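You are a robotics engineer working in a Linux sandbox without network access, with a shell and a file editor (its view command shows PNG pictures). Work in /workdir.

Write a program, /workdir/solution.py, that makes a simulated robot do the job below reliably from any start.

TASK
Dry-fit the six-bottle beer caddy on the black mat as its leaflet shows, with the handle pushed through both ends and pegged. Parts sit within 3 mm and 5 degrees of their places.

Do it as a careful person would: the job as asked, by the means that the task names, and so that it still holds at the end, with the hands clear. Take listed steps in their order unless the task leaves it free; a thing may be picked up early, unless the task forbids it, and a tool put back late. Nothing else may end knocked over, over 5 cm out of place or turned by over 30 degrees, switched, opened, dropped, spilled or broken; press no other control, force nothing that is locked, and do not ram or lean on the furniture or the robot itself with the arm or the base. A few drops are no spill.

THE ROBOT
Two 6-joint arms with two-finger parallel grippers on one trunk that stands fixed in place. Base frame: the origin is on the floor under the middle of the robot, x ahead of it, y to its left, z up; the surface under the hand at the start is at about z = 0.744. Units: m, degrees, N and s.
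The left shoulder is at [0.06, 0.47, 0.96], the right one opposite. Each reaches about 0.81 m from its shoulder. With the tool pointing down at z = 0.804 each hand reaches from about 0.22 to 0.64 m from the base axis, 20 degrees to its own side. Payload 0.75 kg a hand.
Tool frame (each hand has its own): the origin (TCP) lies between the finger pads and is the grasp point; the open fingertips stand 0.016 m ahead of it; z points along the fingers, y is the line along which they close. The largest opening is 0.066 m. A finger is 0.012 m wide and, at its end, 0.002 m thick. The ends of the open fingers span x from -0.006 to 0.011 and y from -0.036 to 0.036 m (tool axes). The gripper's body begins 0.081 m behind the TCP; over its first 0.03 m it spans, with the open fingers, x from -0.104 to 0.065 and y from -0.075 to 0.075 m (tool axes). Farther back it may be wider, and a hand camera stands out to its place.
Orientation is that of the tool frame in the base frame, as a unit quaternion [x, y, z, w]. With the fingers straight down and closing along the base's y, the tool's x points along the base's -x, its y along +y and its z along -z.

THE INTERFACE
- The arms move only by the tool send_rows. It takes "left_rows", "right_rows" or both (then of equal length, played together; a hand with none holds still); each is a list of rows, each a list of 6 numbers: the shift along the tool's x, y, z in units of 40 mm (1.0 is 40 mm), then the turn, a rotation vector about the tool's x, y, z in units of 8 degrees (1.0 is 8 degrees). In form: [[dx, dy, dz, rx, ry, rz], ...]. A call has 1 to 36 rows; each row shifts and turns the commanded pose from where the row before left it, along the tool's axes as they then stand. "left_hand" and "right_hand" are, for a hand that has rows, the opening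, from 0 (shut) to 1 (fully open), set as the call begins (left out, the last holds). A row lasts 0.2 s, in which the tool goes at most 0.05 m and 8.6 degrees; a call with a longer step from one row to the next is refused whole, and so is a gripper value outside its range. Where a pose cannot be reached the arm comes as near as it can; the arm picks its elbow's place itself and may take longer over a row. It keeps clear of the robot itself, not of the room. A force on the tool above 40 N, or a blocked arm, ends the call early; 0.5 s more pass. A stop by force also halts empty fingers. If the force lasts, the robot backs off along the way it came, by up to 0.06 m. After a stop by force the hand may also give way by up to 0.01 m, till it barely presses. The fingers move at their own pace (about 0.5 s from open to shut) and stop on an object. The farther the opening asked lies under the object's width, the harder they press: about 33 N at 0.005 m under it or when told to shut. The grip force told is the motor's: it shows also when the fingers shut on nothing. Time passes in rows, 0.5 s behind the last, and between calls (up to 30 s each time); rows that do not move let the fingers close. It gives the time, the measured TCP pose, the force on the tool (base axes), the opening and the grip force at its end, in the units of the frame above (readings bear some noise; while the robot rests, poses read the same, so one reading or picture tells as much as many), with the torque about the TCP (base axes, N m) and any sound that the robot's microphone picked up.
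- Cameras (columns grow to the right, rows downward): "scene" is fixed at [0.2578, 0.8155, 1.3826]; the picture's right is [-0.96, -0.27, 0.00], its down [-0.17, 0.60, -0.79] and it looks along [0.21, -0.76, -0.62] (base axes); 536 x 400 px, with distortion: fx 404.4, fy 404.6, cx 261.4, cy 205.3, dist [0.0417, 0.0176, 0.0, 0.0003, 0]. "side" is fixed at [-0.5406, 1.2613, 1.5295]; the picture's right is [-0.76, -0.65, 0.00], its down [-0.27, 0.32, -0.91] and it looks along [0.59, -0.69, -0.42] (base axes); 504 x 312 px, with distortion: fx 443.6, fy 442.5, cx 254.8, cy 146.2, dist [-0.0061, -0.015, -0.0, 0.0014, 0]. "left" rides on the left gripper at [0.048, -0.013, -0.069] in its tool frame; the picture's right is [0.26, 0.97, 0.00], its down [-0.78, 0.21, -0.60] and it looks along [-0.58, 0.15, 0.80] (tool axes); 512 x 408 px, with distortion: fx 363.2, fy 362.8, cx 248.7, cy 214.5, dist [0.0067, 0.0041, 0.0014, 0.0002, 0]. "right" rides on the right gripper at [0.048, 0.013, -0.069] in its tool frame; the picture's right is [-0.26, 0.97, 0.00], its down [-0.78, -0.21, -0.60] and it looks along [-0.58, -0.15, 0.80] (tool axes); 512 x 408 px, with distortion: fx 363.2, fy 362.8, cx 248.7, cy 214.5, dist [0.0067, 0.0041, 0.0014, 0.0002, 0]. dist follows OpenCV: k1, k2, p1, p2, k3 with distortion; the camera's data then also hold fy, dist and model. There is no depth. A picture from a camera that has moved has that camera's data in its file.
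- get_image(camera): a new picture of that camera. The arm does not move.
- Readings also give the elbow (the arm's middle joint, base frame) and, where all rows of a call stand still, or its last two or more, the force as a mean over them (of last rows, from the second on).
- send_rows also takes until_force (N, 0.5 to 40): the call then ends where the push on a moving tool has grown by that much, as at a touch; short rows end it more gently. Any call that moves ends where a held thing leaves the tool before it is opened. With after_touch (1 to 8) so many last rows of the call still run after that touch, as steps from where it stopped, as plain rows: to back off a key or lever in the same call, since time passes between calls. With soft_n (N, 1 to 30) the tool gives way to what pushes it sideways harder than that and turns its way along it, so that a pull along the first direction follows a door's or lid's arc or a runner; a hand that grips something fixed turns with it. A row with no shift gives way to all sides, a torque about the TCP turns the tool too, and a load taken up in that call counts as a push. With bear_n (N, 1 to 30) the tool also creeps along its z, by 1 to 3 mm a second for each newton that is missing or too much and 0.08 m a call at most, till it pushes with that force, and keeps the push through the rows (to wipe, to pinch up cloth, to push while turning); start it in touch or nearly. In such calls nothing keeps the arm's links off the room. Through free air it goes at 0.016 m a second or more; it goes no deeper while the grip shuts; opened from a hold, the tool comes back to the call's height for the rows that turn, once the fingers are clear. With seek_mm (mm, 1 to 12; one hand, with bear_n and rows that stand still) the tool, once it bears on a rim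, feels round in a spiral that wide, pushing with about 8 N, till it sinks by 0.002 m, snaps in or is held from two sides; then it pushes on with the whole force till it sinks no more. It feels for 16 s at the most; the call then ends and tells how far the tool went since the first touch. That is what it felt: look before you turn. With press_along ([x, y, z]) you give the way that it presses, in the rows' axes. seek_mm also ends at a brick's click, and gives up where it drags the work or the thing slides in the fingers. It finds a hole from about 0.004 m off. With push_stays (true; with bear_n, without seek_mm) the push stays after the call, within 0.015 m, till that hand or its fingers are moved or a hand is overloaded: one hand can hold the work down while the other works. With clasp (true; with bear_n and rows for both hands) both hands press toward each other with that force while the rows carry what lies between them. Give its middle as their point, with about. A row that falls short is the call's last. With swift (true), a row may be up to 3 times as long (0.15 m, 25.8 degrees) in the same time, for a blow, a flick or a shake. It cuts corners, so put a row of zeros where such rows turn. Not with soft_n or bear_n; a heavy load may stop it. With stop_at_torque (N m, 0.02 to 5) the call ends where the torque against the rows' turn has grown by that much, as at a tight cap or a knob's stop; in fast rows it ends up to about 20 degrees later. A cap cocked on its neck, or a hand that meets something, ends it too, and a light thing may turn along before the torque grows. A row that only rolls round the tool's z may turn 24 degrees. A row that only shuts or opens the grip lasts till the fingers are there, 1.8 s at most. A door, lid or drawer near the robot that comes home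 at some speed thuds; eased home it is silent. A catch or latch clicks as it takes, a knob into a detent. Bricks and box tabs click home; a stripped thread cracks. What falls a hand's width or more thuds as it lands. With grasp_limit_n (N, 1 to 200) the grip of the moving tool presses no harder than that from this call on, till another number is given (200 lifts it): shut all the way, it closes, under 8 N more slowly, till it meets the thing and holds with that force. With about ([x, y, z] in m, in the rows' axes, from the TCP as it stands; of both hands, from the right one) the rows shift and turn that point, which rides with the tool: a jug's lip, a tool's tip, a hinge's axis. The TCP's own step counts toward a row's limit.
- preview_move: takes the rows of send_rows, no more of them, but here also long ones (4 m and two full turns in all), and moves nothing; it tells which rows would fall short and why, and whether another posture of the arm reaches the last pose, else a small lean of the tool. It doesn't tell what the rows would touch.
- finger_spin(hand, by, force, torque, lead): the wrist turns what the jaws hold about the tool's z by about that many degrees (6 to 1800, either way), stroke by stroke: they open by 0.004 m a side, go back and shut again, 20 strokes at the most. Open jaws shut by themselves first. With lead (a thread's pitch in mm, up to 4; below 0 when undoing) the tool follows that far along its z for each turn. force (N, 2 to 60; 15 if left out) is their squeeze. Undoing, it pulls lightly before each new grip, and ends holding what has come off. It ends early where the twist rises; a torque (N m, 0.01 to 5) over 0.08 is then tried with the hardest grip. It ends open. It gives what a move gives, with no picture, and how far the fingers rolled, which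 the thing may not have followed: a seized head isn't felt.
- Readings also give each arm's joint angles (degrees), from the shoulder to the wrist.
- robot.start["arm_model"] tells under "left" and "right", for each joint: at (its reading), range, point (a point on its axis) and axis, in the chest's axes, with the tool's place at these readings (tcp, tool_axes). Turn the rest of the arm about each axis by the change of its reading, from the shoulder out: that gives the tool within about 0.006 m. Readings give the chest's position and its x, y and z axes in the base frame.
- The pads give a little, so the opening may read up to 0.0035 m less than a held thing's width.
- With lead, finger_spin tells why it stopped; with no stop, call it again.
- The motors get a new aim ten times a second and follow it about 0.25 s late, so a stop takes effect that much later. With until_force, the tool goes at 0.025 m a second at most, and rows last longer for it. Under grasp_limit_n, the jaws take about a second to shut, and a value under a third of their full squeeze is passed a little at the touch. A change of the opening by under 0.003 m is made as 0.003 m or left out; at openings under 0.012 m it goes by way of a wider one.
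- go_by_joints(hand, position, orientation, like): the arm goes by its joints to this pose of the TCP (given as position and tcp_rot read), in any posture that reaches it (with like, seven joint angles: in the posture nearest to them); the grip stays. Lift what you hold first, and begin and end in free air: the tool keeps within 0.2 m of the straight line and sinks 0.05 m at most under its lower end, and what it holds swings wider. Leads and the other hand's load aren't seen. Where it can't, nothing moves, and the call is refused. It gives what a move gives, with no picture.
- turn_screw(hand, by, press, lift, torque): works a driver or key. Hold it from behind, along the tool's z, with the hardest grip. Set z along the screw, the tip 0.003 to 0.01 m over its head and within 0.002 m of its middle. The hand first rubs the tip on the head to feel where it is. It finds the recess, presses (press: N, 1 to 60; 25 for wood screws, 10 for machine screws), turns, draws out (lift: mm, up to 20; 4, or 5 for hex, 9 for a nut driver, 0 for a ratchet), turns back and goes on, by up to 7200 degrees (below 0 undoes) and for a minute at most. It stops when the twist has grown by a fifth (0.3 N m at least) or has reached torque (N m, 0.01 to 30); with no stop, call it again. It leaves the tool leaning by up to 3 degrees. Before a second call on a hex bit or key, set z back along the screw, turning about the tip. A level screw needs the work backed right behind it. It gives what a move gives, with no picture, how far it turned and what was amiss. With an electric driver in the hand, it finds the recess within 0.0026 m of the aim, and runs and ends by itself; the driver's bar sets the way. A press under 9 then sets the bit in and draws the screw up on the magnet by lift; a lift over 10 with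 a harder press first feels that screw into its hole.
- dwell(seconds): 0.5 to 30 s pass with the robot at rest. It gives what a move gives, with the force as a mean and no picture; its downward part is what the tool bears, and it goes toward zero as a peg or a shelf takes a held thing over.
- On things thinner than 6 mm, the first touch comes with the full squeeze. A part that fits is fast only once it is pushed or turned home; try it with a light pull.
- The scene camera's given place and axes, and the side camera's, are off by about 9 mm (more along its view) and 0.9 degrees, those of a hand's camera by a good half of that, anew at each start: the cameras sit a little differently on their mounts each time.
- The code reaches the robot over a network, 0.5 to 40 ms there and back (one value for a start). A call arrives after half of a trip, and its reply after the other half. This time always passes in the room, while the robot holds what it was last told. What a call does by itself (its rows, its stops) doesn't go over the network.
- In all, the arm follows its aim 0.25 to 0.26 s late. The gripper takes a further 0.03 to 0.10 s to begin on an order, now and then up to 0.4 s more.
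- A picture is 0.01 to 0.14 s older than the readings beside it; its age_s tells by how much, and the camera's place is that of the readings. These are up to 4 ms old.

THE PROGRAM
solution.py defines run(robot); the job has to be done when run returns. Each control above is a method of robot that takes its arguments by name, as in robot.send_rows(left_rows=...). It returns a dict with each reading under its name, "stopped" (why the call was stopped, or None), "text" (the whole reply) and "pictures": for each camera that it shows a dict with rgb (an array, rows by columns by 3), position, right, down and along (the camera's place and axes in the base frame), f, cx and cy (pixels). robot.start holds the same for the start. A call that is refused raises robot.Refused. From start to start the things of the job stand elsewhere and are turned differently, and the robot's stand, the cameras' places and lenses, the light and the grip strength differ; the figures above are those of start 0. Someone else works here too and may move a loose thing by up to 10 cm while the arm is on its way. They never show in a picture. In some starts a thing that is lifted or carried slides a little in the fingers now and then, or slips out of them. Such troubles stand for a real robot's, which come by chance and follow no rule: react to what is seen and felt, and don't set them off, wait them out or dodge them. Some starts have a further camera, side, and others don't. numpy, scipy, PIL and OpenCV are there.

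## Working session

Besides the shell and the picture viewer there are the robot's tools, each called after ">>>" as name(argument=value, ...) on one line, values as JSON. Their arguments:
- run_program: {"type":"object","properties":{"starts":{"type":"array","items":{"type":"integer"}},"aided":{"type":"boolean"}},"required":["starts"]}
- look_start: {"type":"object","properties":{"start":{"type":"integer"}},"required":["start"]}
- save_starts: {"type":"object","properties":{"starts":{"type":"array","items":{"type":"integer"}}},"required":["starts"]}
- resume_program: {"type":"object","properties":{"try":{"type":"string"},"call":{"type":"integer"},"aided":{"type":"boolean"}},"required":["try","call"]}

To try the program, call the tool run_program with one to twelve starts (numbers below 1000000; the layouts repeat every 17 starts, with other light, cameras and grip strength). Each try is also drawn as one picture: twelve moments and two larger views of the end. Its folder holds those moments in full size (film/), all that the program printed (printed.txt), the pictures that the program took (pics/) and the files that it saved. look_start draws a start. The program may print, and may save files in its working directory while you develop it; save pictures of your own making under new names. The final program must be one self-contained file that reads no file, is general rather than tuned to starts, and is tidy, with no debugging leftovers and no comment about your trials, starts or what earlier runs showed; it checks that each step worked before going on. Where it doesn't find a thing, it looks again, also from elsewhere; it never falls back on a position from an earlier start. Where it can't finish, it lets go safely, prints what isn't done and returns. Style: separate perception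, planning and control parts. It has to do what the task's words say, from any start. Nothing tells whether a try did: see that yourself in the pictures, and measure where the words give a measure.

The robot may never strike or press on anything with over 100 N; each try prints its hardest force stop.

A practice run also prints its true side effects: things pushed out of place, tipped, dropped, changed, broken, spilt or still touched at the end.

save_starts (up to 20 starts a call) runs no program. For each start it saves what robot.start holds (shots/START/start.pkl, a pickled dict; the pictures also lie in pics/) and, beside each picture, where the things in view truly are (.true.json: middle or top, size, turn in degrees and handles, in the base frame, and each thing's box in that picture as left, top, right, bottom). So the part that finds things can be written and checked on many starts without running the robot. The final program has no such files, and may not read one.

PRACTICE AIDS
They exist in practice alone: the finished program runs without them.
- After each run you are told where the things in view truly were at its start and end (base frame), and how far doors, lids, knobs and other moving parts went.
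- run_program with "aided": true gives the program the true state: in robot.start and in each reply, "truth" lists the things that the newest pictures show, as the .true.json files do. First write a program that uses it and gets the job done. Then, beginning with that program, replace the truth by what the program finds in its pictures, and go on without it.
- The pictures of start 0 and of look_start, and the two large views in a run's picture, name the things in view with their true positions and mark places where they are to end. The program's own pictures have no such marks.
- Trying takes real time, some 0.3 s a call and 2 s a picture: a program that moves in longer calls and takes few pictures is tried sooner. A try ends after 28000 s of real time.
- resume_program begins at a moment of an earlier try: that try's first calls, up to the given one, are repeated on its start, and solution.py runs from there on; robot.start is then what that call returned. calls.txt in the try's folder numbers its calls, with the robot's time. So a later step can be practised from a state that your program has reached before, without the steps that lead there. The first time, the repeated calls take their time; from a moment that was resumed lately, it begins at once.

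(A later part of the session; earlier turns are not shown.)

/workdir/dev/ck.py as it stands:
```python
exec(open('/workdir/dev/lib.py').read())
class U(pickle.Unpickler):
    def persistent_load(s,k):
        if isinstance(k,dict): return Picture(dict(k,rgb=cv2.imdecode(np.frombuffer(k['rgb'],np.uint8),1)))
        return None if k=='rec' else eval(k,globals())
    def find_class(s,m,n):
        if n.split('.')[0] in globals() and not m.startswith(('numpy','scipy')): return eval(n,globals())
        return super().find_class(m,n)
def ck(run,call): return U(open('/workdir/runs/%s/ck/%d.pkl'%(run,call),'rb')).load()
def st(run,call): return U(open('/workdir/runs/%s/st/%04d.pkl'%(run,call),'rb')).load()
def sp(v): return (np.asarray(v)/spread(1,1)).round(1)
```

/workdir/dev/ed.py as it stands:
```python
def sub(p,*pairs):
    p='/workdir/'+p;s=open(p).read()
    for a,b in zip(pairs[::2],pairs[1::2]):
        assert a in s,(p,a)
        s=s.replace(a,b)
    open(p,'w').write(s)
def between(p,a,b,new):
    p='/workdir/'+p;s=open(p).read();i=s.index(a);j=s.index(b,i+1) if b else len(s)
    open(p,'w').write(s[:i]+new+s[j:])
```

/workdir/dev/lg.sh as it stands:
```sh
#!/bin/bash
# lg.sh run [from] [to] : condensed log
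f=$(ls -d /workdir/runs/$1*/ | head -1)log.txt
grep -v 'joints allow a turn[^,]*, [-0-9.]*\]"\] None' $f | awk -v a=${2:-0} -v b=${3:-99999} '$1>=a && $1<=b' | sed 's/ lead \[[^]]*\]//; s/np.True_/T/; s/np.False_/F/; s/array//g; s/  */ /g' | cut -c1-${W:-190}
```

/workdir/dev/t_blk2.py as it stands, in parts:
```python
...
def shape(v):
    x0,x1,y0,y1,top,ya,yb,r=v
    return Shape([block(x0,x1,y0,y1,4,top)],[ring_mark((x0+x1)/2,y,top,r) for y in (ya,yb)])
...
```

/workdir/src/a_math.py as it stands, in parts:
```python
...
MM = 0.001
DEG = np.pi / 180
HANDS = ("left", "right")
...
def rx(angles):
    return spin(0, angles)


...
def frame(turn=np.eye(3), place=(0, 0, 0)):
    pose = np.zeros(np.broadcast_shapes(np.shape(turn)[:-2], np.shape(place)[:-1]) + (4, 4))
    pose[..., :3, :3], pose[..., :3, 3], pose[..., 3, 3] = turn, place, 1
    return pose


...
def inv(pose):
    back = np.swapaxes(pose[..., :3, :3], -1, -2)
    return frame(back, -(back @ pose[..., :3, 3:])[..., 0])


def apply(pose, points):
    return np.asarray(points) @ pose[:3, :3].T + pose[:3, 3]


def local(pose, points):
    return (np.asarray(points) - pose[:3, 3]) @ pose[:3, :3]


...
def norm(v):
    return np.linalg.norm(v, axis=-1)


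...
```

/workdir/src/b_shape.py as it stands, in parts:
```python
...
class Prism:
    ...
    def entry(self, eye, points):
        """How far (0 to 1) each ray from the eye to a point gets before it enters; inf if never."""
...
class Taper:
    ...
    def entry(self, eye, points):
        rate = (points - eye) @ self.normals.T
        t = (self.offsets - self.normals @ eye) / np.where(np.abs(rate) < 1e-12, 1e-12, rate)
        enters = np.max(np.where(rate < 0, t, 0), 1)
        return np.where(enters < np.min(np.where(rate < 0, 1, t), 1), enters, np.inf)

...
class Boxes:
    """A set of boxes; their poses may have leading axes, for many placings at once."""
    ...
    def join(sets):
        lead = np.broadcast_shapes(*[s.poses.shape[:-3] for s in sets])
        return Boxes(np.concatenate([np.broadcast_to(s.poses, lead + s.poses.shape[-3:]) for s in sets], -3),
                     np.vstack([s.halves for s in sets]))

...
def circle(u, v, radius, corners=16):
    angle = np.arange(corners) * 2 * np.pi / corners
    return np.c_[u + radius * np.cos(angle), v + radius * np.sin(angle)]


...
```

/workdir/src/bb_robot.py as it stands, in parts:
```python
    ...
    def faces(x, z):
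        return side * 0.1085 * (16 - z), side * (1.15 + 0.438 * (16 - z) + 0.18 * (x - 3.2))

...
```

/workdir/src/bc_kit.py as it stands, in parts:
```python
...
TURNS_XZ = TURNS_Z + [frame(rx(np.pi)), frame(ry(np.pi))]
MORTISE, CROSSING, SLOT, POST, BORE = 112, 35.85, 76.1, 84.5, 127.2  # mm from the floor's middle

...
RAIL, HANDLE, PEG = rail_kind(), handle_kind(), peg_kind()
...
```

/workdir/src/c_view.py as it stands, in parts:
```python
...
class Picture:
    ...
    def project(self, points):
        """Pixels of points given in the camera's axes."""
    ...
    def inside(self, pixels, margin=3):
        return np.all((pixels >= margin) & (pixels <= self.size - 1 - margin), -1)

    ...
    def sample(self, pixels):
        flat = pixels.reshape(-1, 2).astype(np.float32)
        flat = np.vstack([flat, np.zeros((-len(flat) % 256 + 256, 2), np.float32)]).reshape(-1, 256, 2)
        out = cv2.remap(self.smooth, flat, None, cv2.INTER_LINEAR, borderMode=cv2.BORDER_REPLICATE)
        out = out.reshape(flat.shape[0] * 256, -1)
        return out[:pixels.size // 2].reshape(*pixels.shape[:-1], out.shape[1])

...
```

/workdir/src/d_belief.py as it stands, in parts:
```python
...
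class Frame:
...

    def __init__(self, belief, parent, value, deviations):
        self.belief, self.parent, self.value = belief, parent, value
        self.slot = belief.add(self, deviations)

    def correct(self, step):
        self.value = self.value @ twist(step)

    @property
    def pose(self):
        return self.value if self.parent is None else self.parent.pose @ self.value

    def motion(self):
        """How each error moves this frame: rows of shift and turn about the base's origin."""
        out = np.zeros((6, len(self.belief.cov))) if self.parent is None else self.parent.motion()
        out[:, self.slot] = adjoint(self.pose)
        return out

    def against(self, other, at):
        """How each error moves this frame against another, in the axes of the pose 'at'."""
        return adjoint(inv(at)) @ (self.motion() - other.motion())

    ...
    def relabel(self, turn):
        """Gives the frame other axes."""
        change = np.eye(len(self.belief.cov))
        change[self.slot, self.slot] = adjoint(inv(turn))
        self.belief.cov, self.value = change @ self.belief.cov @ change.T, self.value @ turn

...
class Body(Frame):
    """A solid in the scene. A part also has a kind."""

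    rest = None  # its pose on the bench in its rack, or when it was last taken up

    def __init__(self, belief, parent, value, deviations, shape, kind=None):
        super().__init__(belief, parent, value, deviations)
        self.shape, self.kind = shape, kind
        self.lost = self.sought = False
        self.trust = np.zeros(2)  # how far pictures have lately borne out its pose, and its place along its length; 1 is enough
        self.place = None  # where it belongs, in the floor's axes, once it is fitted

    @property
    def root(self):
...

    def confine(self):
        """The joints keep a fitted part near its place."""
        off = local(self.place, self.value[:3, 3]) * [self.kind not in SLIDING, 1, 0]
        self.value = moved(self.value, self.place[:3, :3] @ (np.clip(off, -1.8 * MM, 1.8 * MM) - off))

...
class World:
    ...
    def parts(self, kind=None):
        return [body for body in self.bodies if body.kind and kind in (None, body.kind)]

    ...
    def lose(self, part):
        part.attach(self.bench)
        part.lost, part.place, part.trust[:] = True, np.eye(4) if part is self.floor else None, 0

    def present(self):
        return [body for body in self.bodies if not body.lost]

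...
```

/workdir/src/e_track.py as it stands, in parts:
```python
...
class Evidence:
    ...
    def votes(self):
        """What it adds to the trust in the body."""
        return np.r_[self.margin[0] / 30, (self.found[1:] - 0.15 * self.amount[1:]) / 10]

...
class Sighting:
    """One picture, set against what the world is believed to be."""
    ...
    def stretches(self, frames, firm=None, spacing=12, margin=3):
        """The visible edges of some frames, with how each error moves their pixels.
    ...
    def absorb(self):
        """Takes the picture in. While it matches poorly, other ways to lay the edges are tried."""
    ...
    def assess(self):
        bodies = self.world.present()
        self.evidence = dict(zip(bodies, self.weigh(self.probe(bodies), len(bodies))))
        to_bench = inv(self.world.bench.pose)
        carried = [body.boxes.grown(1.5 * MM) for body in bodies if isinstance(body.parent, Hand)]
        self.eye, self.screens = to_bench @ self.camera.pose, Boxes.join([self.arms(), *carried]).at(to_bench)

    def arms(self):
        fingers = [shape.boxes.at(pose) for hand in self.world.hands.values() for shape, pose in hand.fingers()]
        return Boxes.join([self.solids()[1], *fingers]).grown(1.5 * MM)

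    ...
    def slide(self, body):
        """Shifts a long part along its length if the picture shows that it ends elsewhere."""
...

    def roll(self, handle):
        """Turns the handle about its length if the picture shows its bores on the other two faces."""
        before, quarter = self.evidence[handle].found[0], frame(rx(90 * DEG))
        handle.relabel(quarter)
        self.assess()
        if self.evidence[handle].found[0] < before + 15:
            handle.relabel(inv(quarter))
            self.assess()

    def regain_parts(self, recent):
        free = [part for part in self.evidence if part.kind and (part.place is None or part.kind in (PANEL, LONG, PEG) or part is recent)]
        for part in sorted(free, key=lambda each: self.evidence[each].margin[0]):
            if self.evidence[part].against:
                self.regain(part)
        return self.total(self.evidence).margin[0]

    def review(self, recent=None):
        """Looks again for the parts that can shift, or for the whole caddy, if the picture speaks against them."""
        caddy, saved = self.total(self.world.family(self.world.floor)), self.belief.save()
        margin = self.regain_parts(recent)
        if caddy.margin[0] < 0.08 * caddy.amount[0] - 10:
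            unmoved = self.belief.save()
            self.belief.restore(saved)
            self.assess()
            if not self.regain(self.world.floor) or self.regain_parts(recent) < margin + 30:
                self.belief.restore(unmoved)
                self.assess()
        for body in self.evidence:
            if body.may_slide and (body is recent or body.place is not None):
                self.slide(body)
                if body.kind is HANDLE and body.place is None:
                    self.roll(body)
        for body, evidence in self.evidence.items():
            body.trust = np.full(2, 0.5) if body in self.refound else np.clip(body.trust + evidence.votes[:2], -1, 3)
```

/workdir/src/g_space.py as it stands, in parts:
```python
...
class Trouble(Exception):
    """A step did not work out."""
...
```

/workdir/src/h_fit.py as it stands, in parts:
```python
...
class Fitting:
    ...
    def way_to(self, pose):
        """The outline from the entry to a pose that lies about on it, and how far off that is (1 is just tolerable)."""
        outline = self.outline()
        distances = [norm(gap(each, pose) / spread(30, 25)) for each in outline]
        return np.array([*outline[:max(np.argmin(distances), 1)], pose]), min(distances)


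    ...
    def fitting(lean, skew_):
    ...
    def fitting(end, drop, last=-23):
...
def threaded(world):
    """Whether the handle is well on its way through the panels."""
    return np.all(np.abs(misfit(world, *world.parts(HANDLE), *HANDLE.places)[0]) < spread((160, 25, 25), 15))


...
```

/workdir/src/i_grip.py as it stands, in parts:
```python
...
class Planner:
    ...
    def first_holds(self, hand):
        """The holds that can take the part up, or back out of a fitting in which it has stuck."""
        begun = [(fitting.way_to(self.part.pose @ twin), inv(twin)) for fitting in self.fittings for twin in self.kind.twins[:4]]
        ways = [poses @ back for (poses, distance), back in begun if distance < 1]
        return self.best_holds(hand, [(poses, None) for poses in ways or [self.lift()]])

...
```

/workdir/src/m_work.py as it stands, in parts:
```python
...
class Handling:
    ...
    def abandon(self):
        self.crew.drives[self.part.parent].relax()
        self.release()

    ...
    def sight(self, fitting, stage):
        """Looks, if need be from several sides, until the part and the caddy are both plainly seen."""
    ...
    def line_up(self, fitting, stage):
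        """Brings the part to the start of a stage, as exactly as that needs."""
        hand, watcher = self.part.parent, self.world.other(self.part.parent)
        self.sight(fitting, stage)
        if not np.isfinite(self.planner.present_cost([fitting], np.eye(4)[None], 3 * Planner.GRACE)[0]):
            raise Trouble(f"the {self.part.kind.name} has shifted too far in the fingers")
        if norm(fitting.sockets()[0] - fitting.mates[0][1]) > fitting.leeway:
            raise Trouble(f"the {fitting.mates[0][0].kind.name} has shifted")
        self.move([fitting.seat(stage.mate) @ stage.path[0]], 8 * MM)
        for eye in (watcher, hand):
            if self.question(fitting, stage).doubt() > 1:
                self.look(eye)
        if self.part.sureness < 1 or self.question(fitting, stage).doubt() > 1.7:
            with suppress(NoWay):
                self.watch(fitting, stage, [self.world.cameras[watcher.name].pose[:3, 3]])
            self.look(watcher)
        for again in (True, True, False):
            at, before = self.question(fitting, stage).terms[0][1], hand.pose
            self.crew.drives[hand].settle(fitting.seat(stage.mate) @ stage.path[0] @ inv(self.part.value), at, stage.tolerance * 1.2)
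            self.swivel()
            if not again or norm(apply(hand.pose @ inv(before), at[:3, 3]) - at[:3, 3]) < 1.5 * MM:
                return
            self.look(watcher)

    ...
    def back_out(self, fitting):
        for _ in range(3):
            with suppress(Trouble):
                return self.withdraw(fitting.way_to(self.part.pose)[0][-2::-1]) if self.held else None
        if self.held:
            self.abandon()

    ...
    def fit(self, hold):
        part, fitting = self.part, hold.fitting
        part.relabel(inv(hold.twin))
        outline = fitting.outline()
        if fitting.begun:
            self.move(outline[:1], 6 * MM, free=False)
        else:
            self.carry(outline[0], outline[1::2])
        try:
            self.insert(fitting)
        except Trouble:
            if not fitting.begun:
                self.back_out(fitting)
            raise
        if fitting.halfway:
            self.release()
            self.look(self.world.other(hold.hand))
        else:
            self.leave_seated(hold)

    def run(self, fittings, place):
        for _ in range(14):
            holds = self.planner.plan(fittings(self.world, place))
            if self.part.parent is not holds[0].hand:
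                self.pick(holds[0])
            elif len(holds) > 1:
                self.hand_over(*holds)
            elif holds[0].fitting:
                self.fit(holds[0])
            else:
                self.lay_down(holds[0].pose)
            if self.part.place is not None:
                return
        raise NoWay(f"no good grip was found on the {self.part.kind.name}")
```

```bash
cd /workdir && cp -r src src_bak_ctx15 && cat > /tmp/e.py <<'E'
exec(open('dev/ed.py').read())
between('src/e_track.py','    def roll(self, handle):','    def regain_parts(','''    def bore_vote(self, handle, quarters):
        """1 if one of these faces of the handle shows a dark spot where a bore would be, less than 0 if it plainly shows none."""
        eye, ring = self.camera.pose, np.c_[circle(0, 0, 1, 12), np.zeros(12)]
        spots = frame(place=[np.array([end * BORE + x, y, 9]) * MM for end in (1, -1) for x in range(-5, 6) for y in (-1, 0, 1)])
        spots = (handle.pose @ frame(rx(np.array(quarters) * 90 * DEG))[:, None] @ spots).reshape(-1, 4, 4)
        points = np.array([apply(spot, np.array([2.2 * ring, 6.8 * ring]) * MM) for spot in spots])
        sights, pixels = eye[:3, 3] - spots[:, :3, 3], self.picture.project(local(eye, points))
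        sizes = 9 * MM * self.picture.focal[0] * np.sum(sights * spots[:, :3, 2], 1) / norm(sights) ** 2
        screens = Boxes.join([self.arms(), *[body.boxes for body in self.world.present() if body is not handle]])
        clear = np.isinf(screens.entry(eye[:3, 3], points.reshape(-1, 3))).reshape(pixels.shape[:-1])
        shown = np.all(clear & self.picture.inside(pixels), (1, 2)) & (sizes > 3.2) & (sights @ eye[:3, 2] < -0.03)
        light = np.log(self.picture.sample(pixels).sum(-1) + 20)
        darkness = np.max(shown * (np.percentile(light[:, 1], 25, 1) - np.percentile(light[:, 0], 60, 1)))
        return 1 if darkness > 0.4 else -0.4 * (darkness < 0.15 and shown.sum() > 30 and self.evidence[handle].votes[1] > 0)

    def roll(self, handle):
        """Turns the handle about its length if pictures show its bores on the other two faces."""
        handle.bored = min(handle.bored + self.bore_vote(handle, (0, 2)) - self.bore_vote(handle, (1, 3)), 2)
        if handle.bored < -0.5:
            handle.relabel(ROLL)
            handle.bored *= -1
            self.assess()

''')
sub('src/e_track.py','''                self.slide(body)
                if body.kind is HANDLE and body.place is None:
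                    self.roll(body)
''','''                self.slide(body)
            if body.kind is HANDLE and body.place is None and self.evidence[body].support[0] > 0.3:
                self.roll(body)
''')
sub('src/d_belief.py','''    rest = None  # its pose on the bench in its rack, or when it was last taken up
''','''    rest = None  # its pose on the bench in its rack, or when it was last taken up
    bored = 0.0  # for the handle: how far pictures have borne out which of its faces have the bores
''','''        part.lost, part.place, part.trust[:] = True, np.eye(4) if part is self.floor else None, 0
''','''        part.lost, part.place, part.trust[:], part.bored = True, np.eye(4) if part is self.floor else None, 0, 0.0
''')
sub('src/bc_kit.py','''MORTISE, CROSSING''','''ROLL = frame(rx(90 * DEG))  # leaves the handle unchanged but for its bores
MORTISE, CROSSING''')
sub('src/i_grip.py','''        begun = [(fitting.way_to(self.part.pose @ twin), inv(twin)) for fitting in self.fittings for twin in self.kind.twins[:4]]
''','''        twins = [*self.kind.twins[:4], *(self.kind.twins @ ROLL if self.kind is HANDLE else [])]
        begun = [(fitting.way_to(self.part.pose @ twin), inv(twin)) for fitting in self.fittings for twin in twins]
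''')
sub('src/m_work.py','''                self.back_out(fitting)
            raise
''','''                self.back_out(fitting)
            elif self.held and not threaded(self.world):
                self.abandon()
            raise
''')
E
python3 /tmp/e.py; grep -n "def circle" -A6 src/*.py; grep -n "def rx\|def frame\|def rot\b\|def rot(" -A8 src/a_math.py | head -60; cat dev/lib.py | head -30
```

```text
src/b_shape.py:227:def circle(u, v, radius, corners=16):
src/b_shape.py-228-    angle = np.arange(corners) * 2 * np.pi / corners
src/b_shape.py-229-    return np.c_[u + radius * np.cos(angle), v + radius * np.sin(angle)]
src/b_shape.py-230-
src/b_shape.py-231-
src/b_shape.py-232-def ring_mark(x, y, z, radius):
src/b_shape.py-233-    """The rim of a bore in a level face, as edges."""
18:def rot(vector):
19-    return cv2.Rodrigues(np.asarray(vector, float))[0]
20-
21-
22-def rotvec(matrix):
23-    return Rotation.from_matrix(matrix[..., :3, :3]).as_rotvec()
24-
25-
26-def spin(axis, angles):
--
37:def rx(angles):
38-    return spin(0, angles)
39-
40-
41-def ry(angles):
42-    return spin(1, angles)
43-
44-
45-def rz(angles):
--
49:def frame(turn=np.eye(3), place=(0, 0, 0)):
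50-    pose = np.zeros(np.broadcast_shapes(np.shape(turn)[:-2], np.shape(place)[:-1]) + (4, 4))
51-    pose[..., :3, :3], pose[..., :3, 3], pose[..., 3, 3] = turn, place, 1
52-    return pose
53-
54-
55-def shift(x=0.0, y=0.0, z=0.0):
56-    return frame(place=(x, y, z))
57-
import time,sys,json,glob,pickle,os
for f in sorted(glob.glob('/workdir/src/*.py')): exec(compile(open(f).read(),f,'exec'))
np.set_printoptions(precision=3,suppress=True,linewidth=170)
def loaddata(f):
    f=f[:-4] if f.endswith('.png') else f
    d=json.load(open(f+'.json'));d['rgb']=cv2.imread(f+'.png')[...,::-1].copy();return d
def draw(pic,st,wt=None,s=1):
    im=cv2.resize(pic.rgb[...,::-1].astype(np.uint8),None,fx=s,fy=s,interpolation=cv2.INTER_CUBIC)
    for i in range(len(st.pixel)):
        t=st.normal[i,::-1]*[1,-1]*st.length[i]*0.3;c=(0,255,0) if wt is None or wt[i]>0.3 else (255,0,255)
        a,b=[tuple(np.round((((st.pixel[i]+k*t)+0.5)*s-0.5)*16).astype(int)) for k in(1,-1)]
        cv2.line(im,a,b,c,1,cv2.LINE_AA,4)
    return im
def wire(im,pic,cam,boxes,col=(0,255,255),s=1):
    C=np.array(np.meshgrid([-1,1],[-1,1],[-1,1],indexing='ij')).reshape(3,-1).T
    for T,h in zip(boxes.poses,boxes.halves):
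        P=apply(T,C*h)
        for i in range(8):
            for b in (1,2,4):
                if i&b: continue
                L=local(cam,np.linspace(P[i],P[i|b],30));L=L[(L[:,2]>0.02)&(np.abs(L[:,:2]).max(1)<1.2*L[:,2])]
                if len(L)>1: cv2.polylines(im,[np.round((pic.project(L)+.5)*s*16-8).astype(np.int32)],False,col,1,cv2.LINE_AA,4)
    return im
def sheet(ims,cols,out):
    H=max(i.shape[0] for i in ims);W=max(i.shape[1] for i in ims);c=np.zeros((-(-len(ims)//cols)*H,cols*W,3),np.uint8)
    for k,i in enumerate(ims): c[k//cols*H:k//cols*H+i.shape[0],k%cols*W:k%cols*W+i.shape[1]]=i
    cv2.imwrite(out,c)
def over(S,s=1,label=''):
    W=S.world;st=S.stretches(W.present()+list(W.hands.values()));im=draw(S.picture,st,None,s)
    cv2.putText(im,label,(4,20),0,.6,(0,255,255),2);return im
```

```bash
cd /workdir && cat > /tmp/e.py <<'E'
exec(open('dev/ed.py').read())
between('src/e_track.py','    def roll(self, handle):','    def regain_parts(','')
sub('src/e_track.py','''                self.roll(body)
''','''                body.bored = np.clip(body.bored + self.bore_vote(body, (0, 2)) - self.bore_vote(body, (1, 3)), -2, 2)
''')
sub('src/d_belief.py','''    def confine(self):''','''    @property
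    def rolled(self):
        """Whether pictures show the bores on the other two faces."""
        return self.bored < -0.5

    def confine(self):''')
sub('src/m_work.py','''            elif self.held and not threaded(self.world):
''','''            elif part.rolled:
''','''        self.sight(fitting, stage)
        if not np''','''        self.sight(fitting, stage)
        if self.part.rolled:
            raise Trouble("the handle's bores face sideways")
        if not np''','''        for _ in range(14):
            holds =''','''        for _ in range(14):
            if self.part.rolled:
                self.part.relabel(ROLL)
                self.part.bored *= -1
            holds =''','''            elif part.rolled:
''','''            elif part.rolled and self.held:
''')
E
python3 /tmp/e.py
cat > dev/t_roll2.py <<'E'
import sys,glob,os,re
exec(open('/workdir/dev/ck.py').read())
for run in sys.argv[1:]:
    out=[];T=0
    for f in sorted(glob.glob(f'runs/{run}/st/*.pkl')):
        c=int(os.path.basename(f)[:4])
        w,name,pic,recent=st(run,c)
        h=w.parts(HANDLE)[0]
        if name not in HANDS or h.lost or h.place is not None: continue
        S=Sighting(w,name,pic)
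        if len(S.stretches([h]))<5: continue
        S.absorb()
        if S.evidence[h].support[0]<=0.3: continue
        t=time.time();a,b=S.bore_vote(h,(0,2)),S.bore_vote(h,(1,3));T=max(T,time.time()-t)
        if a or b: out.append(f'{c}:{a-b:.1f}')
    print(run,round(T,3),' '.join(out),flush=True)
E
(timeout 560 python3 dev/t_roll2.py 041_start159 041_start141 040_start145 &  timeout 560 python3 dev/t_roll2.py 041_start136 041_start161 040_start150; wait)
```

```text
041_start136 0.191 88:1.0 92:1.0 94:1.0 201:1.4 383:1.0 394:0.4 552:1.0 562:1.0 564:1.0 568:1.0 572:1.0 574:1.0 578:1.0 580:1.0 583:1.0 588:1.4 598:1.4 600:1.0 606:1.0 611:1.0 637:0.4 639:0.4 645:1.0 646:1.0 647:0.4 649:1.0
041_start159 0.206 6:1.4 321:1.0 365:-1.4 420:-0.4 493:-0.4 522:-1.4 524:-1.4 528:-1.4 530:-1.4 532:-1.4 534:-1.4 536:-1.4 538:-1.4 541:-1.4 546:-1.0 553:-1.0 555:-1.4 561:-1.4 563:-1.4 578:-1.0 580:-1.0 590:-0.4 591:-0.4 596:-1.0 612:-1.0 616:-1.0 623:-1.0 627:-1.0 629:-1.0 636:-0.4 637:-0.4 638:-1.0 639:1.0 647:-1.4 682:-1.0 722:0.0 723:0.0 724:0.0 725:0.0 726:0.0 727:0.0 728:0.0 729:0.0 730:0.0 731:0.0
041_start161 0.187 10:1.4 306:1.4 432:1.4 474:1.0 496:0.4 499:0.4 501:0.4 504:0.4 506:1.0 508:1.0 514:1.0 515:1.0 518:1.4 535:1.4 544:0.4 547:0.4 551:0.4 553:0.4 562:1.4 563:1.4 568:0.4 570:1.0 571:0.4 587:1.0 589:1.0
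041_start141 0.204 12:1.0 305:1.4 335:1.4 422:1.4 488:1.0 515:1.0 517:1.0 520:1.0 522:1.0 524:1.0 528:1.0 530:1.0 532:1.0 534:1.0 537:1.0 540:1.0 544:1.0 546:1.0 548:1.0 551:1.0 563:1.0 564:1.0 573:1.4 579:1.4 584:1.4 591:1.0 596:1.4 600:1.4 617:0.4 619:0.4 625:1.0 626:1.0 627:0.4 630:1.4 633:0.4 656:1.0 658:1.0 660:1.0 663:1.0
040_start150 0.207 10:1.4 97:1.0 99:1.0 153:1.0 282:1.4 366:1.0 498:1.4 527:1.4 545:1.0 548:1.0 550:1.0 553:1.0 558:1.0 566:1.4 568:1.0 591:1.0 595:1.4 599:0.4 602:0.4 606:0.4 608:0.4 614:1.0 615:1.0 618:1.0 620:1.0 645:1.0 646:1.0 648:1.0 653:1.0 658:1.0
040_start145 0.192 25:-1.4 155:1.0 187:1.0 474:1.0 476:1.0 536:1.0 572:1.0 574:1.0 580:1.0 581:1.0 584:0.4 586:1.4 590:1.0 595:1.0 600:1.0 612:1.4 616:1.4 620:0.4 623:1.4 627:0.4 629:0.4 636:1.4 638:1.0 641:1.0 659:1.0 663:1.0 665:1.0
```

```bash
cd /workdir && cat > /tmp/e.py <<'E'
exec(open('dev/ed.py').read())
between('src/e_track.py','    def bore_vote(self, handle, quarters):','    def regain_parts(','''    def bore_vote(self, handle, quarters):
        """1 if one of these faces of the handle shows a dark spot where a bore would be, less than 0 if it plainly shows none."""
        eye, rings = self.camera.pose, np.array([np.c_[circle(0, 0, radius, 12), np.zeros(12)] for radius in (2.2 * MM, 6.8 * MM)])
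        spots = frame(place=[np.array([end * BORE + x, y, 9]) * MM for end in (1, -1) for x in range(-5, 6) for y in (-1, 0, 1)])
        spots = (inv(eye) @ handle.pose @ frame(rx(np.array(quarters) * 90 * DEG))[:, None] @ spots).reshape(-1, 4, 4)
        places, points = spots[:, :3, 3], np.array([apply(spot, rings) for spot in spots])
        sizes = -9 * MM * self.picture.focal[0] * np.sum(places * spots[:, :3, 2], 1) / norm(places) ** 2
        points = points[(sizes > 3.2) & (places[:, 2] > 0.03) & self.picture.inside(self.picture.project(points)).all((1, 2))]
        if not len(points):
            return 0
        screens = Boxes.join([self.arms(), *[body.boxes for body in self.world.present() if body is not handle]])
        shown = np.isinf(screens.entry(eye[:3, 3], apply(eye, points).reshape(-1, 3))).reshape(len(points), -1).all(1)
        light = np.log(self.picture.sample(self.picture.project(points)).sum(-1) + 20)
        darkness = np.max(shown * (np.percentile(light[:, 1], 25, 1) - np.percentile(light[:, 0], 60, 1)))
        return 1 if darkness > 0.4 else -0.4 * (darkness < 0.15 and shown.sum() > 30 and self.evidence[handle].votes[1] > 0)

''')
E
python3 /tmp/e.py; (timeout 500 python3 dev/t_roll2.py 041_start159 &
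for r in 141 136; do echo == $r; W=400 dev/lg.sh 041_start$r | grep "handle0\|TROUBLE" | grep -v "settle\|glide" | sed 's/end_panel[01] [0-9]*\/[-0-9.]*!*//g; s/[a-z]*_\(slat\|divider\|rail\)[0-9] [0-9]*\/[-0-9.]*!*//g; s/\(peg\|floor\)[0-9] [0-9]*\/[-0-9.]*!*//g; s/| inhand.*//; s/  */ /g' | cut -c1-120 | awk '$1<570' | tr '\n' ';'; done; wait)
```

```text
== 141
 8 19 inspect handle0 trust [0.32 1.35]; 10 22 regain -> ('handle0', True); 10 22 look -> right handle0 713/0.64; 10 22 inspect handle0 trust [0.5 0.5]; 12 27 look -> left handle0 592/0.54; 54 147 look -> left handle0 182/0.51 ; 88 179 look -> left handle0 174/0.56 ; 249 328 look -> left handle0 96/0.80; 305 409 look -> left handle0 301/0.68; 307 411 look -> left handle0 103/0.36; 335 457 look -> left handle0 158/0.71; 337 459 look -> left handle0 117/0.52; 422 589 look -> right handle0 274/0.58; 488 677 look -> left handle0 287/0.68; 490 679 look -> left handle0 140/0.96; 515 708 look -> right handle0 288/0.51 ; 517 710 look -> right handle0 296/0.54 ; 520 714 look -> right handle0 296/0.59 ; 522 718 look -> right handle0 296/0.52 ; 524 720 look -> right handle0 295/0.56 ; 528 723 look -> right handle0 295/0.56 ; 530 727 look -> right handle0 295/0.50 ; 532 731 look -> right handle0 294/0.59 ; 534 733 look -> right handle0 294/0.54 ; 537 737 look -> right handle0 294/0.55 ; 540 740 look -> right handle0 294/0.55 ; 544 746 look -> right handle0 293/0.52 ; 546 748 look -> right handle0 293/0.52 ; 548 751 look -> right handle0 293/0.50 ; 551 753 look -> right handle0 301/0.56; 551 754 take handle0 right c[-35. 0. -0.] tilt 37 head 93 q[ 52. 36. 105. 72. 25. -105.] cost 0.4; 553 756 look -> right handle0 316/0.68; 555 758 look -> right handle0 448/0.92; 558 759 fit handle0 fitting 0.0 right c[-36. -0. -1.] tilt 38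 head 87 q[ 22. 35. 60. 36. 71. -73.] cost 2.8; 563 766 look -> left handle0 238/0.66 ; 564 767 look -> left handle0 237/0.65 ; 565 769 look -> right handle0 438/0.49 ; 567 773 look -> left handle0 206/0.59 ; 568 774 look -> left handle0 221/0.71 ; 569 776 look -> right handle0 471/0.49 ;== 136
 8 22 look -> left handle0 72/0.85; 12 46 look -> right handle0 414/0.42; 88 185 look -> left handle0 338/0.57 ; 88 185 approach TROUBLE the end panel is not where it was; 88 185 take TROUBLE the end panel is not where it was; 92 190 look -> left handle0 310/0.59 ; 94 192 look -> left handle0 164/0.69 ; 181 267 look -> left handle0 122/0.83 ; 183 269 look -> left handle0 122/0.87 ; 185 270 look -> left handle0 122/0.80 ; 186 273 look -> left handle0 122/0.83 ; 188 275 look -> left handle0 122/0.88 ; 190 279 look -> left handle0 122/0.89 ; 194 282 look -> left handle0 123/0.85 ; 197 283 look -> left handle0 101/0.85; 201 287 look -> right handle0 169/0.67; 256 350 line_up TROUBLE the left hand is not where it was sent; 262 354 fit TROUBLE the left hand is not where it was sent; 383 509 look -> left handle0 108/0.86; 392 522 look -> right handle0 120/0.81 ; 393 524 look -> right handle0 120/0.73 ; 394 526 look -> left handle0 61/1.06 ; 479 652 look -> right handle0 135/0.60; 552 732 look -> right handle0 294/0.64 ; 554 734 look -> right handle0 95/1.08; 562 743 look -> left handle0 236/0.50 ; 564 745 look -> left handle0 236/0.58 ; 568 749 look -> left handle0 236/0.58 ;041_start159 0.056 6:1.4 321:1.0 365:-1.4 420:-0.4 493:-0.4 522:-1.4 524:-1.4 528:-1.4 530:-1.4 532:-1.4 534:-1.4 536:-1.4 538:-1.4 541:-1.4 546:-1.0 553:-1.0 555:-1.4 561:-1.4 563:-1.4 578:-1.0 580:-1.0 590:-0.4 591:-0.4 596:-1.0 612:-1.0 616:-1.0 623:-1.0 627:-1.0 629:-1.0 636:-0.4 637:-0.4 638:-1.0 639:1.0 647:-1.4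 682:-1.0 722:0.0 723:0.0 724:0.0 725:0.0 726:0.0 727:0.0 728:0.0 729:0.0 730:0.0 731:0.0
```

```bash
cd /workdir && for r in 141 136; do echo == $r; n=$(grep "handle is not where" runs/041_start$r/log.txt | head -1 | awk '{print $1}'); W=400 dev/lg.sh 041_start$r $((n-8)) $((n+14)) | grep -v "settle\|glide" | sed 's/end_panel[01] [0-9]*\/[-0-9.]*!*//g; s/[a-z]*_\(slat\|divider\|rail\)[0-9] [0-9]*\/[-0-9.]*!*//g; s/\(peg\|floor\)[0-9] [0-9]*\/[-0-9.]*!*//g;  s/  */ /g' | cut -c1-150; done;  W=200 dev/lg.sh 041_start136 84 94 | cut -c1-170
```

```text
== 141
 606 825 look -> left handle0 408/0.75 | inhand [ 2.1 0.3 -1. 0.2 0.3 -0.1]
 606 825 remainder -> -1.8 of 5.0 astray 3.9 off [-1.8 2.6 -1.8 -0.1 -0.3 -0.1]
 606 825 stroke -> True
 607 826 grip -> right F [-10. -4. -1.] w 47.0
 609 828 regain -> ('end_panel0', True)
 609 829 look -> left handle0 514/0.93
 609 829 fit -> (([107. , 3.5, -1.9, -0.1, -0. , 0.3]), 'floor', ([ 0.4, -1. , 0.6, 0.3, 0. , -3.4]))
 609 829 plan -> [('right', 3.1)]
 609 829 take handle0 right c[-78. 0. 0.] tilt 90 head 19 q[ 51. 39. 88. -134. 47. 55.] cost 3.1
 610 830 travel -> 2 corners q[ 20. -22. 108. 0. 80. 20.] left err [-0.6 -2.2 -0.4] 0.2 F [ 9. -5. 5.] w 65.9
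 612 833 travel -> 3 corners q[ 57. 29. 107. -133. 57. 60.] right err [-0.8 -0.7 -1.2] 0.2 F [0. 2. 5.] w 65.9
 613 835 look -> right handle0 308/0.75
 613 835 approach TROUBLE the handle is not where it was
 613 835 take TROUBLE the handle is not where it was
 613 835 recover 
 613 835 inspect handle0 trust [3. 0.]
 613 835 best -> right promise 1.74
 614 837 travel -> 3 corners q[ 56. 16. 85. -75. 46. -123.] right err [-0.2 -0.2 -0.8] 0.4 F [ 1. 2. -6.] w 65.9
 615 838 look -> right handle0 587/0.80
 615 838 inspect -> trust [3. 2.43]
 615 838 plan -> [('right', 3.1)]
 615 838 take handle0 right c[-78. 0. -0.] tilt 90 head 19 q[ 51. 39. 89. -135. 48. 56.] cost 3.1
 616 840 travel -> 3 corners q[ 57. 29. 108. -133. 58. 60.] right err [0.6 0.4 0.3] 0.2 F [1. 2. 4.] w 65.9
 617 841 look -> right handle0 293/0.85
 619 843 look -> right handle0 454/0.94
 622 846 take -> [-0.3 -0. 0.6 0. -0.2 -0. ]
 622 846 plan -> [('right', 3.1)]
 622 846 fit handle0 fitting 0.0 right c[-79. 0. 0.] tilt 90 head 19 q[ 58. 57. 53. -113. 42. 29.] cost 3.1
 623 847 line_up 
 623 848 best -> left promise 3.25
 624 852 travel -> 2 corners q[ 12. 31. 82. 96. 55. 104.] left err [-0.3 -0.9 0. ] 0.1 F [-13. 4. 0.] w 65.9
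 625 853 look -> left handle0 160/0.65 | inhand [-0.3 0.1 0.6 0.3 -0.9 -1.4]
 626 855 look -> left handle0 159/0.62 | inhand [-1. 0. 1.1 0.9 -0.9 -1.8]
 627 857 look -> right handle0 468/0.45 | inhand [ 0.3 0.1 -0.2 0.4 -0.8 -1.8]
 627 858 best -> left promise 3.97
== 136
 578 764 look -> left handle0 240/0.69 | inhand [-0.1 0. -0.8 -0.1 -0. 0.1]
 578 764 remainder -> 0.8 of 5.5 astray 0.4 off [ 0.1 0.3 0.5 -0. 0.2 0.1]
 578 764 stroke -> True
 578 764 stroke 
 580 767 look -> left handle0 232/0.61 | inhand [-0.1 0.1 -0.7 -0.2 -0.2 0.1]
 580 767 remainder -> 1.5 of 3.5 astray 0.5 off [-0.2 0.1 1.2 0.1 -0.1 0.2]
 580 767 stroke -> True
 581 768 grip -> right F [5. 4. 4.] w 60.1
 583 770 look -> left handle0 232/0.75
 583 770 fit -> (([-0.5, 0.3, -0.2, 0.3, -0.1, 0.2]), 'floor', ([ 0.6, -1.6, 0.7, 0.4, -0. , -3.9]))
 583 770 adopt -> ('top_rail1', T, ([-0.5, 0.3, -0.2, 0.3, -0.1, 0.2]))
 583 770 CHECKPOINT 15 handle 583
 583 771 plan -> [('right', 0.2)]
 583 771 take handle0 right c[-35. 0. 0.] tilt 22 head 91 q[ 56. 35. 102. 28. 28. -57.] cost 0.2
 584 772 travel -> 3 corners q[ 54. 21. 107. 23. 36. -53.] right err [-0.2 -0.4 2.3] 0.1 F [ 8. 12. -4.] w 66.1
 585 774 look -> right handle0 374/0.22 
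 585 774 approach TROUBLE the handle is not where it was
 585 774 take TROUBLE the handle is not where it was
 585 774 recover 
 585 774 inspect handle0 trust [0.17 0.77]
 585 774 best -> right promise 0.76
 587 775 travel -> 3 corners q[66. 26. 89. 3. 68. 19.] right err [0.7 0. 0.9] 0.6 F [ -6. -14. -0.] w 66.1
 588 776 look -> right handle0 742/0.46
 588 776 inspect -> trust [3. 3.]
 588 777 plan -> [('right', 0.2)]
 588 777 take handle0 right c[-35. 0. -0.] tilt 22 head 91 q[ 56. 35. 102. 28. 27. -57.] cost 0.2
 589 778 travel -> 3 corners q[ 54. 21. 107. 23. 36. -53.] right err [-0.4 0.2 1.1] 0.3 F [ 9. 12. -4.] w 66.1
 590 779 look -> right handle0 378/0.29 
 592 782 look -> right handle0 512/0.26
 594 782 take -> [-0.7 -0. 0. 0. -0.2 0. ]
 595 783 plan -> [('right', 3.0)]
 595 783 fit handle0 fitting 0.0 right c[-34. -0. 0.] tilt 23 head 86 q[ 27. 38. 50. 20. 81. -61.] cost 3.0
 596 785 travel -> 4 corners q[ 7. 23. 76. 23. 78. -84.] right err [-0.4 -0.5 -1.4] 0.2 F [ 4. -0. 5.] w 17.1
 596 785 line_up 
 596 786 best -> left promise 4.99
 597 787 travel -> 3 corners q[ 44. 34. 67. 64. 36. 104.] left err [-4.2 -0.9 0.6] 0.5 F [-11. 9. 0.] w 65.9
 598 788 look -> left handle0 201/0.86 | inhand [-0.4 0.1 0.3 0.5 -1.3 -0.1]
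 84 179 take -> [ 1.3 0. -0. 0. 0.2 -0. ]
 85 180 glide -> right err [ 1.1 -1.1 0.6] 0.4 F [ 0. 2. -12.] w 11.5
 85 180 plan -> [('right', 0.0), ('left', 1.2)]
 86 182 travel -> 4 corners q[ 72. 17. 122. -131. 47. -42.] right err [-0.3 1.4 -0.2] 0.2 F [0. 3. 3.] w 11.5
 86 182 take end_panel1 left c[ 0. 0. 190.] tilt 57 head -132 q[43. 34. 64. 58. 85. 70.] cost 1.2
 87 183 travel -> 3 corners q[35. 34. 54. 57. 97. 73.] left err [ 0.2 0.5 -3.2] 0.3 F [ 17. -13. 1.] w 65.9
 88 185 regain -> ('end_panel1', False)
 88 185 look -> left floor0 594/0.58 end_panel0 190/0.33 end_panel1 1510/0.45! long_divider0 483/0.39 red_slat0 74/0.46 top_rail0 592/0.50 top_rail1 818/0.58 handle0 338/
 88 185 approach TROUBLE the end panel is not where it was
 88 185 take TROUBLE the end panel is not where it was
 88 185 recover 
 89 187 look -> right end_panel1 1120/0.65 pale_slat0 70/0.62 pale_slat1 149/0.69 pale_slat2 68/0.68 pale_slat3 140/0.58 | inhand [ -56.6 0.1 24.5 -166.8 0.4 67. ]
 89 187 plan -> [('right', 0.0), ('left', 1.1)]
 90 188 travel -> 2 corners q[ 70. 9. 128. -130. 34. -43.] right err [-1.7 1.2 0.4] 0.2 F [ 4. 12. -9.] w 11.5
 90 188 take end_panel1 left c[ 0. 0. 190.] tilt 75 head -132 q[43. 39. 67. 76. 85. 66.] cost 1.1
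 91 188 travel -> 2 corners q[34. 39. 63. 73. 95. 68.] left err [ 2.2 -0.5 0.4] 0.2 F [-1. 0. 3.] w 65.9
 92 190 look -> left floor0 181/0.66 end_panel0 68/0.28 end_panel1 1633/0.37 long_divider0 192/0.44 top_rail0 382/0.61 top_rail1 541/0.66 handle0 310/0.59 | inhand [ -63.
 93 191 glide -> left err [0.7 1.6 0.8] 0.4 F [ 15. -13. -3.] w 39.8
 94 192 regain -> ('end_panel1', False)
 94 192 look -> left end_panel1 1585/0.24! top_rail1 298/0.64 handle0 164/0.69 | inhand [ -63.2 -0.1 19.4 -171.3 0.1 54.2]
```

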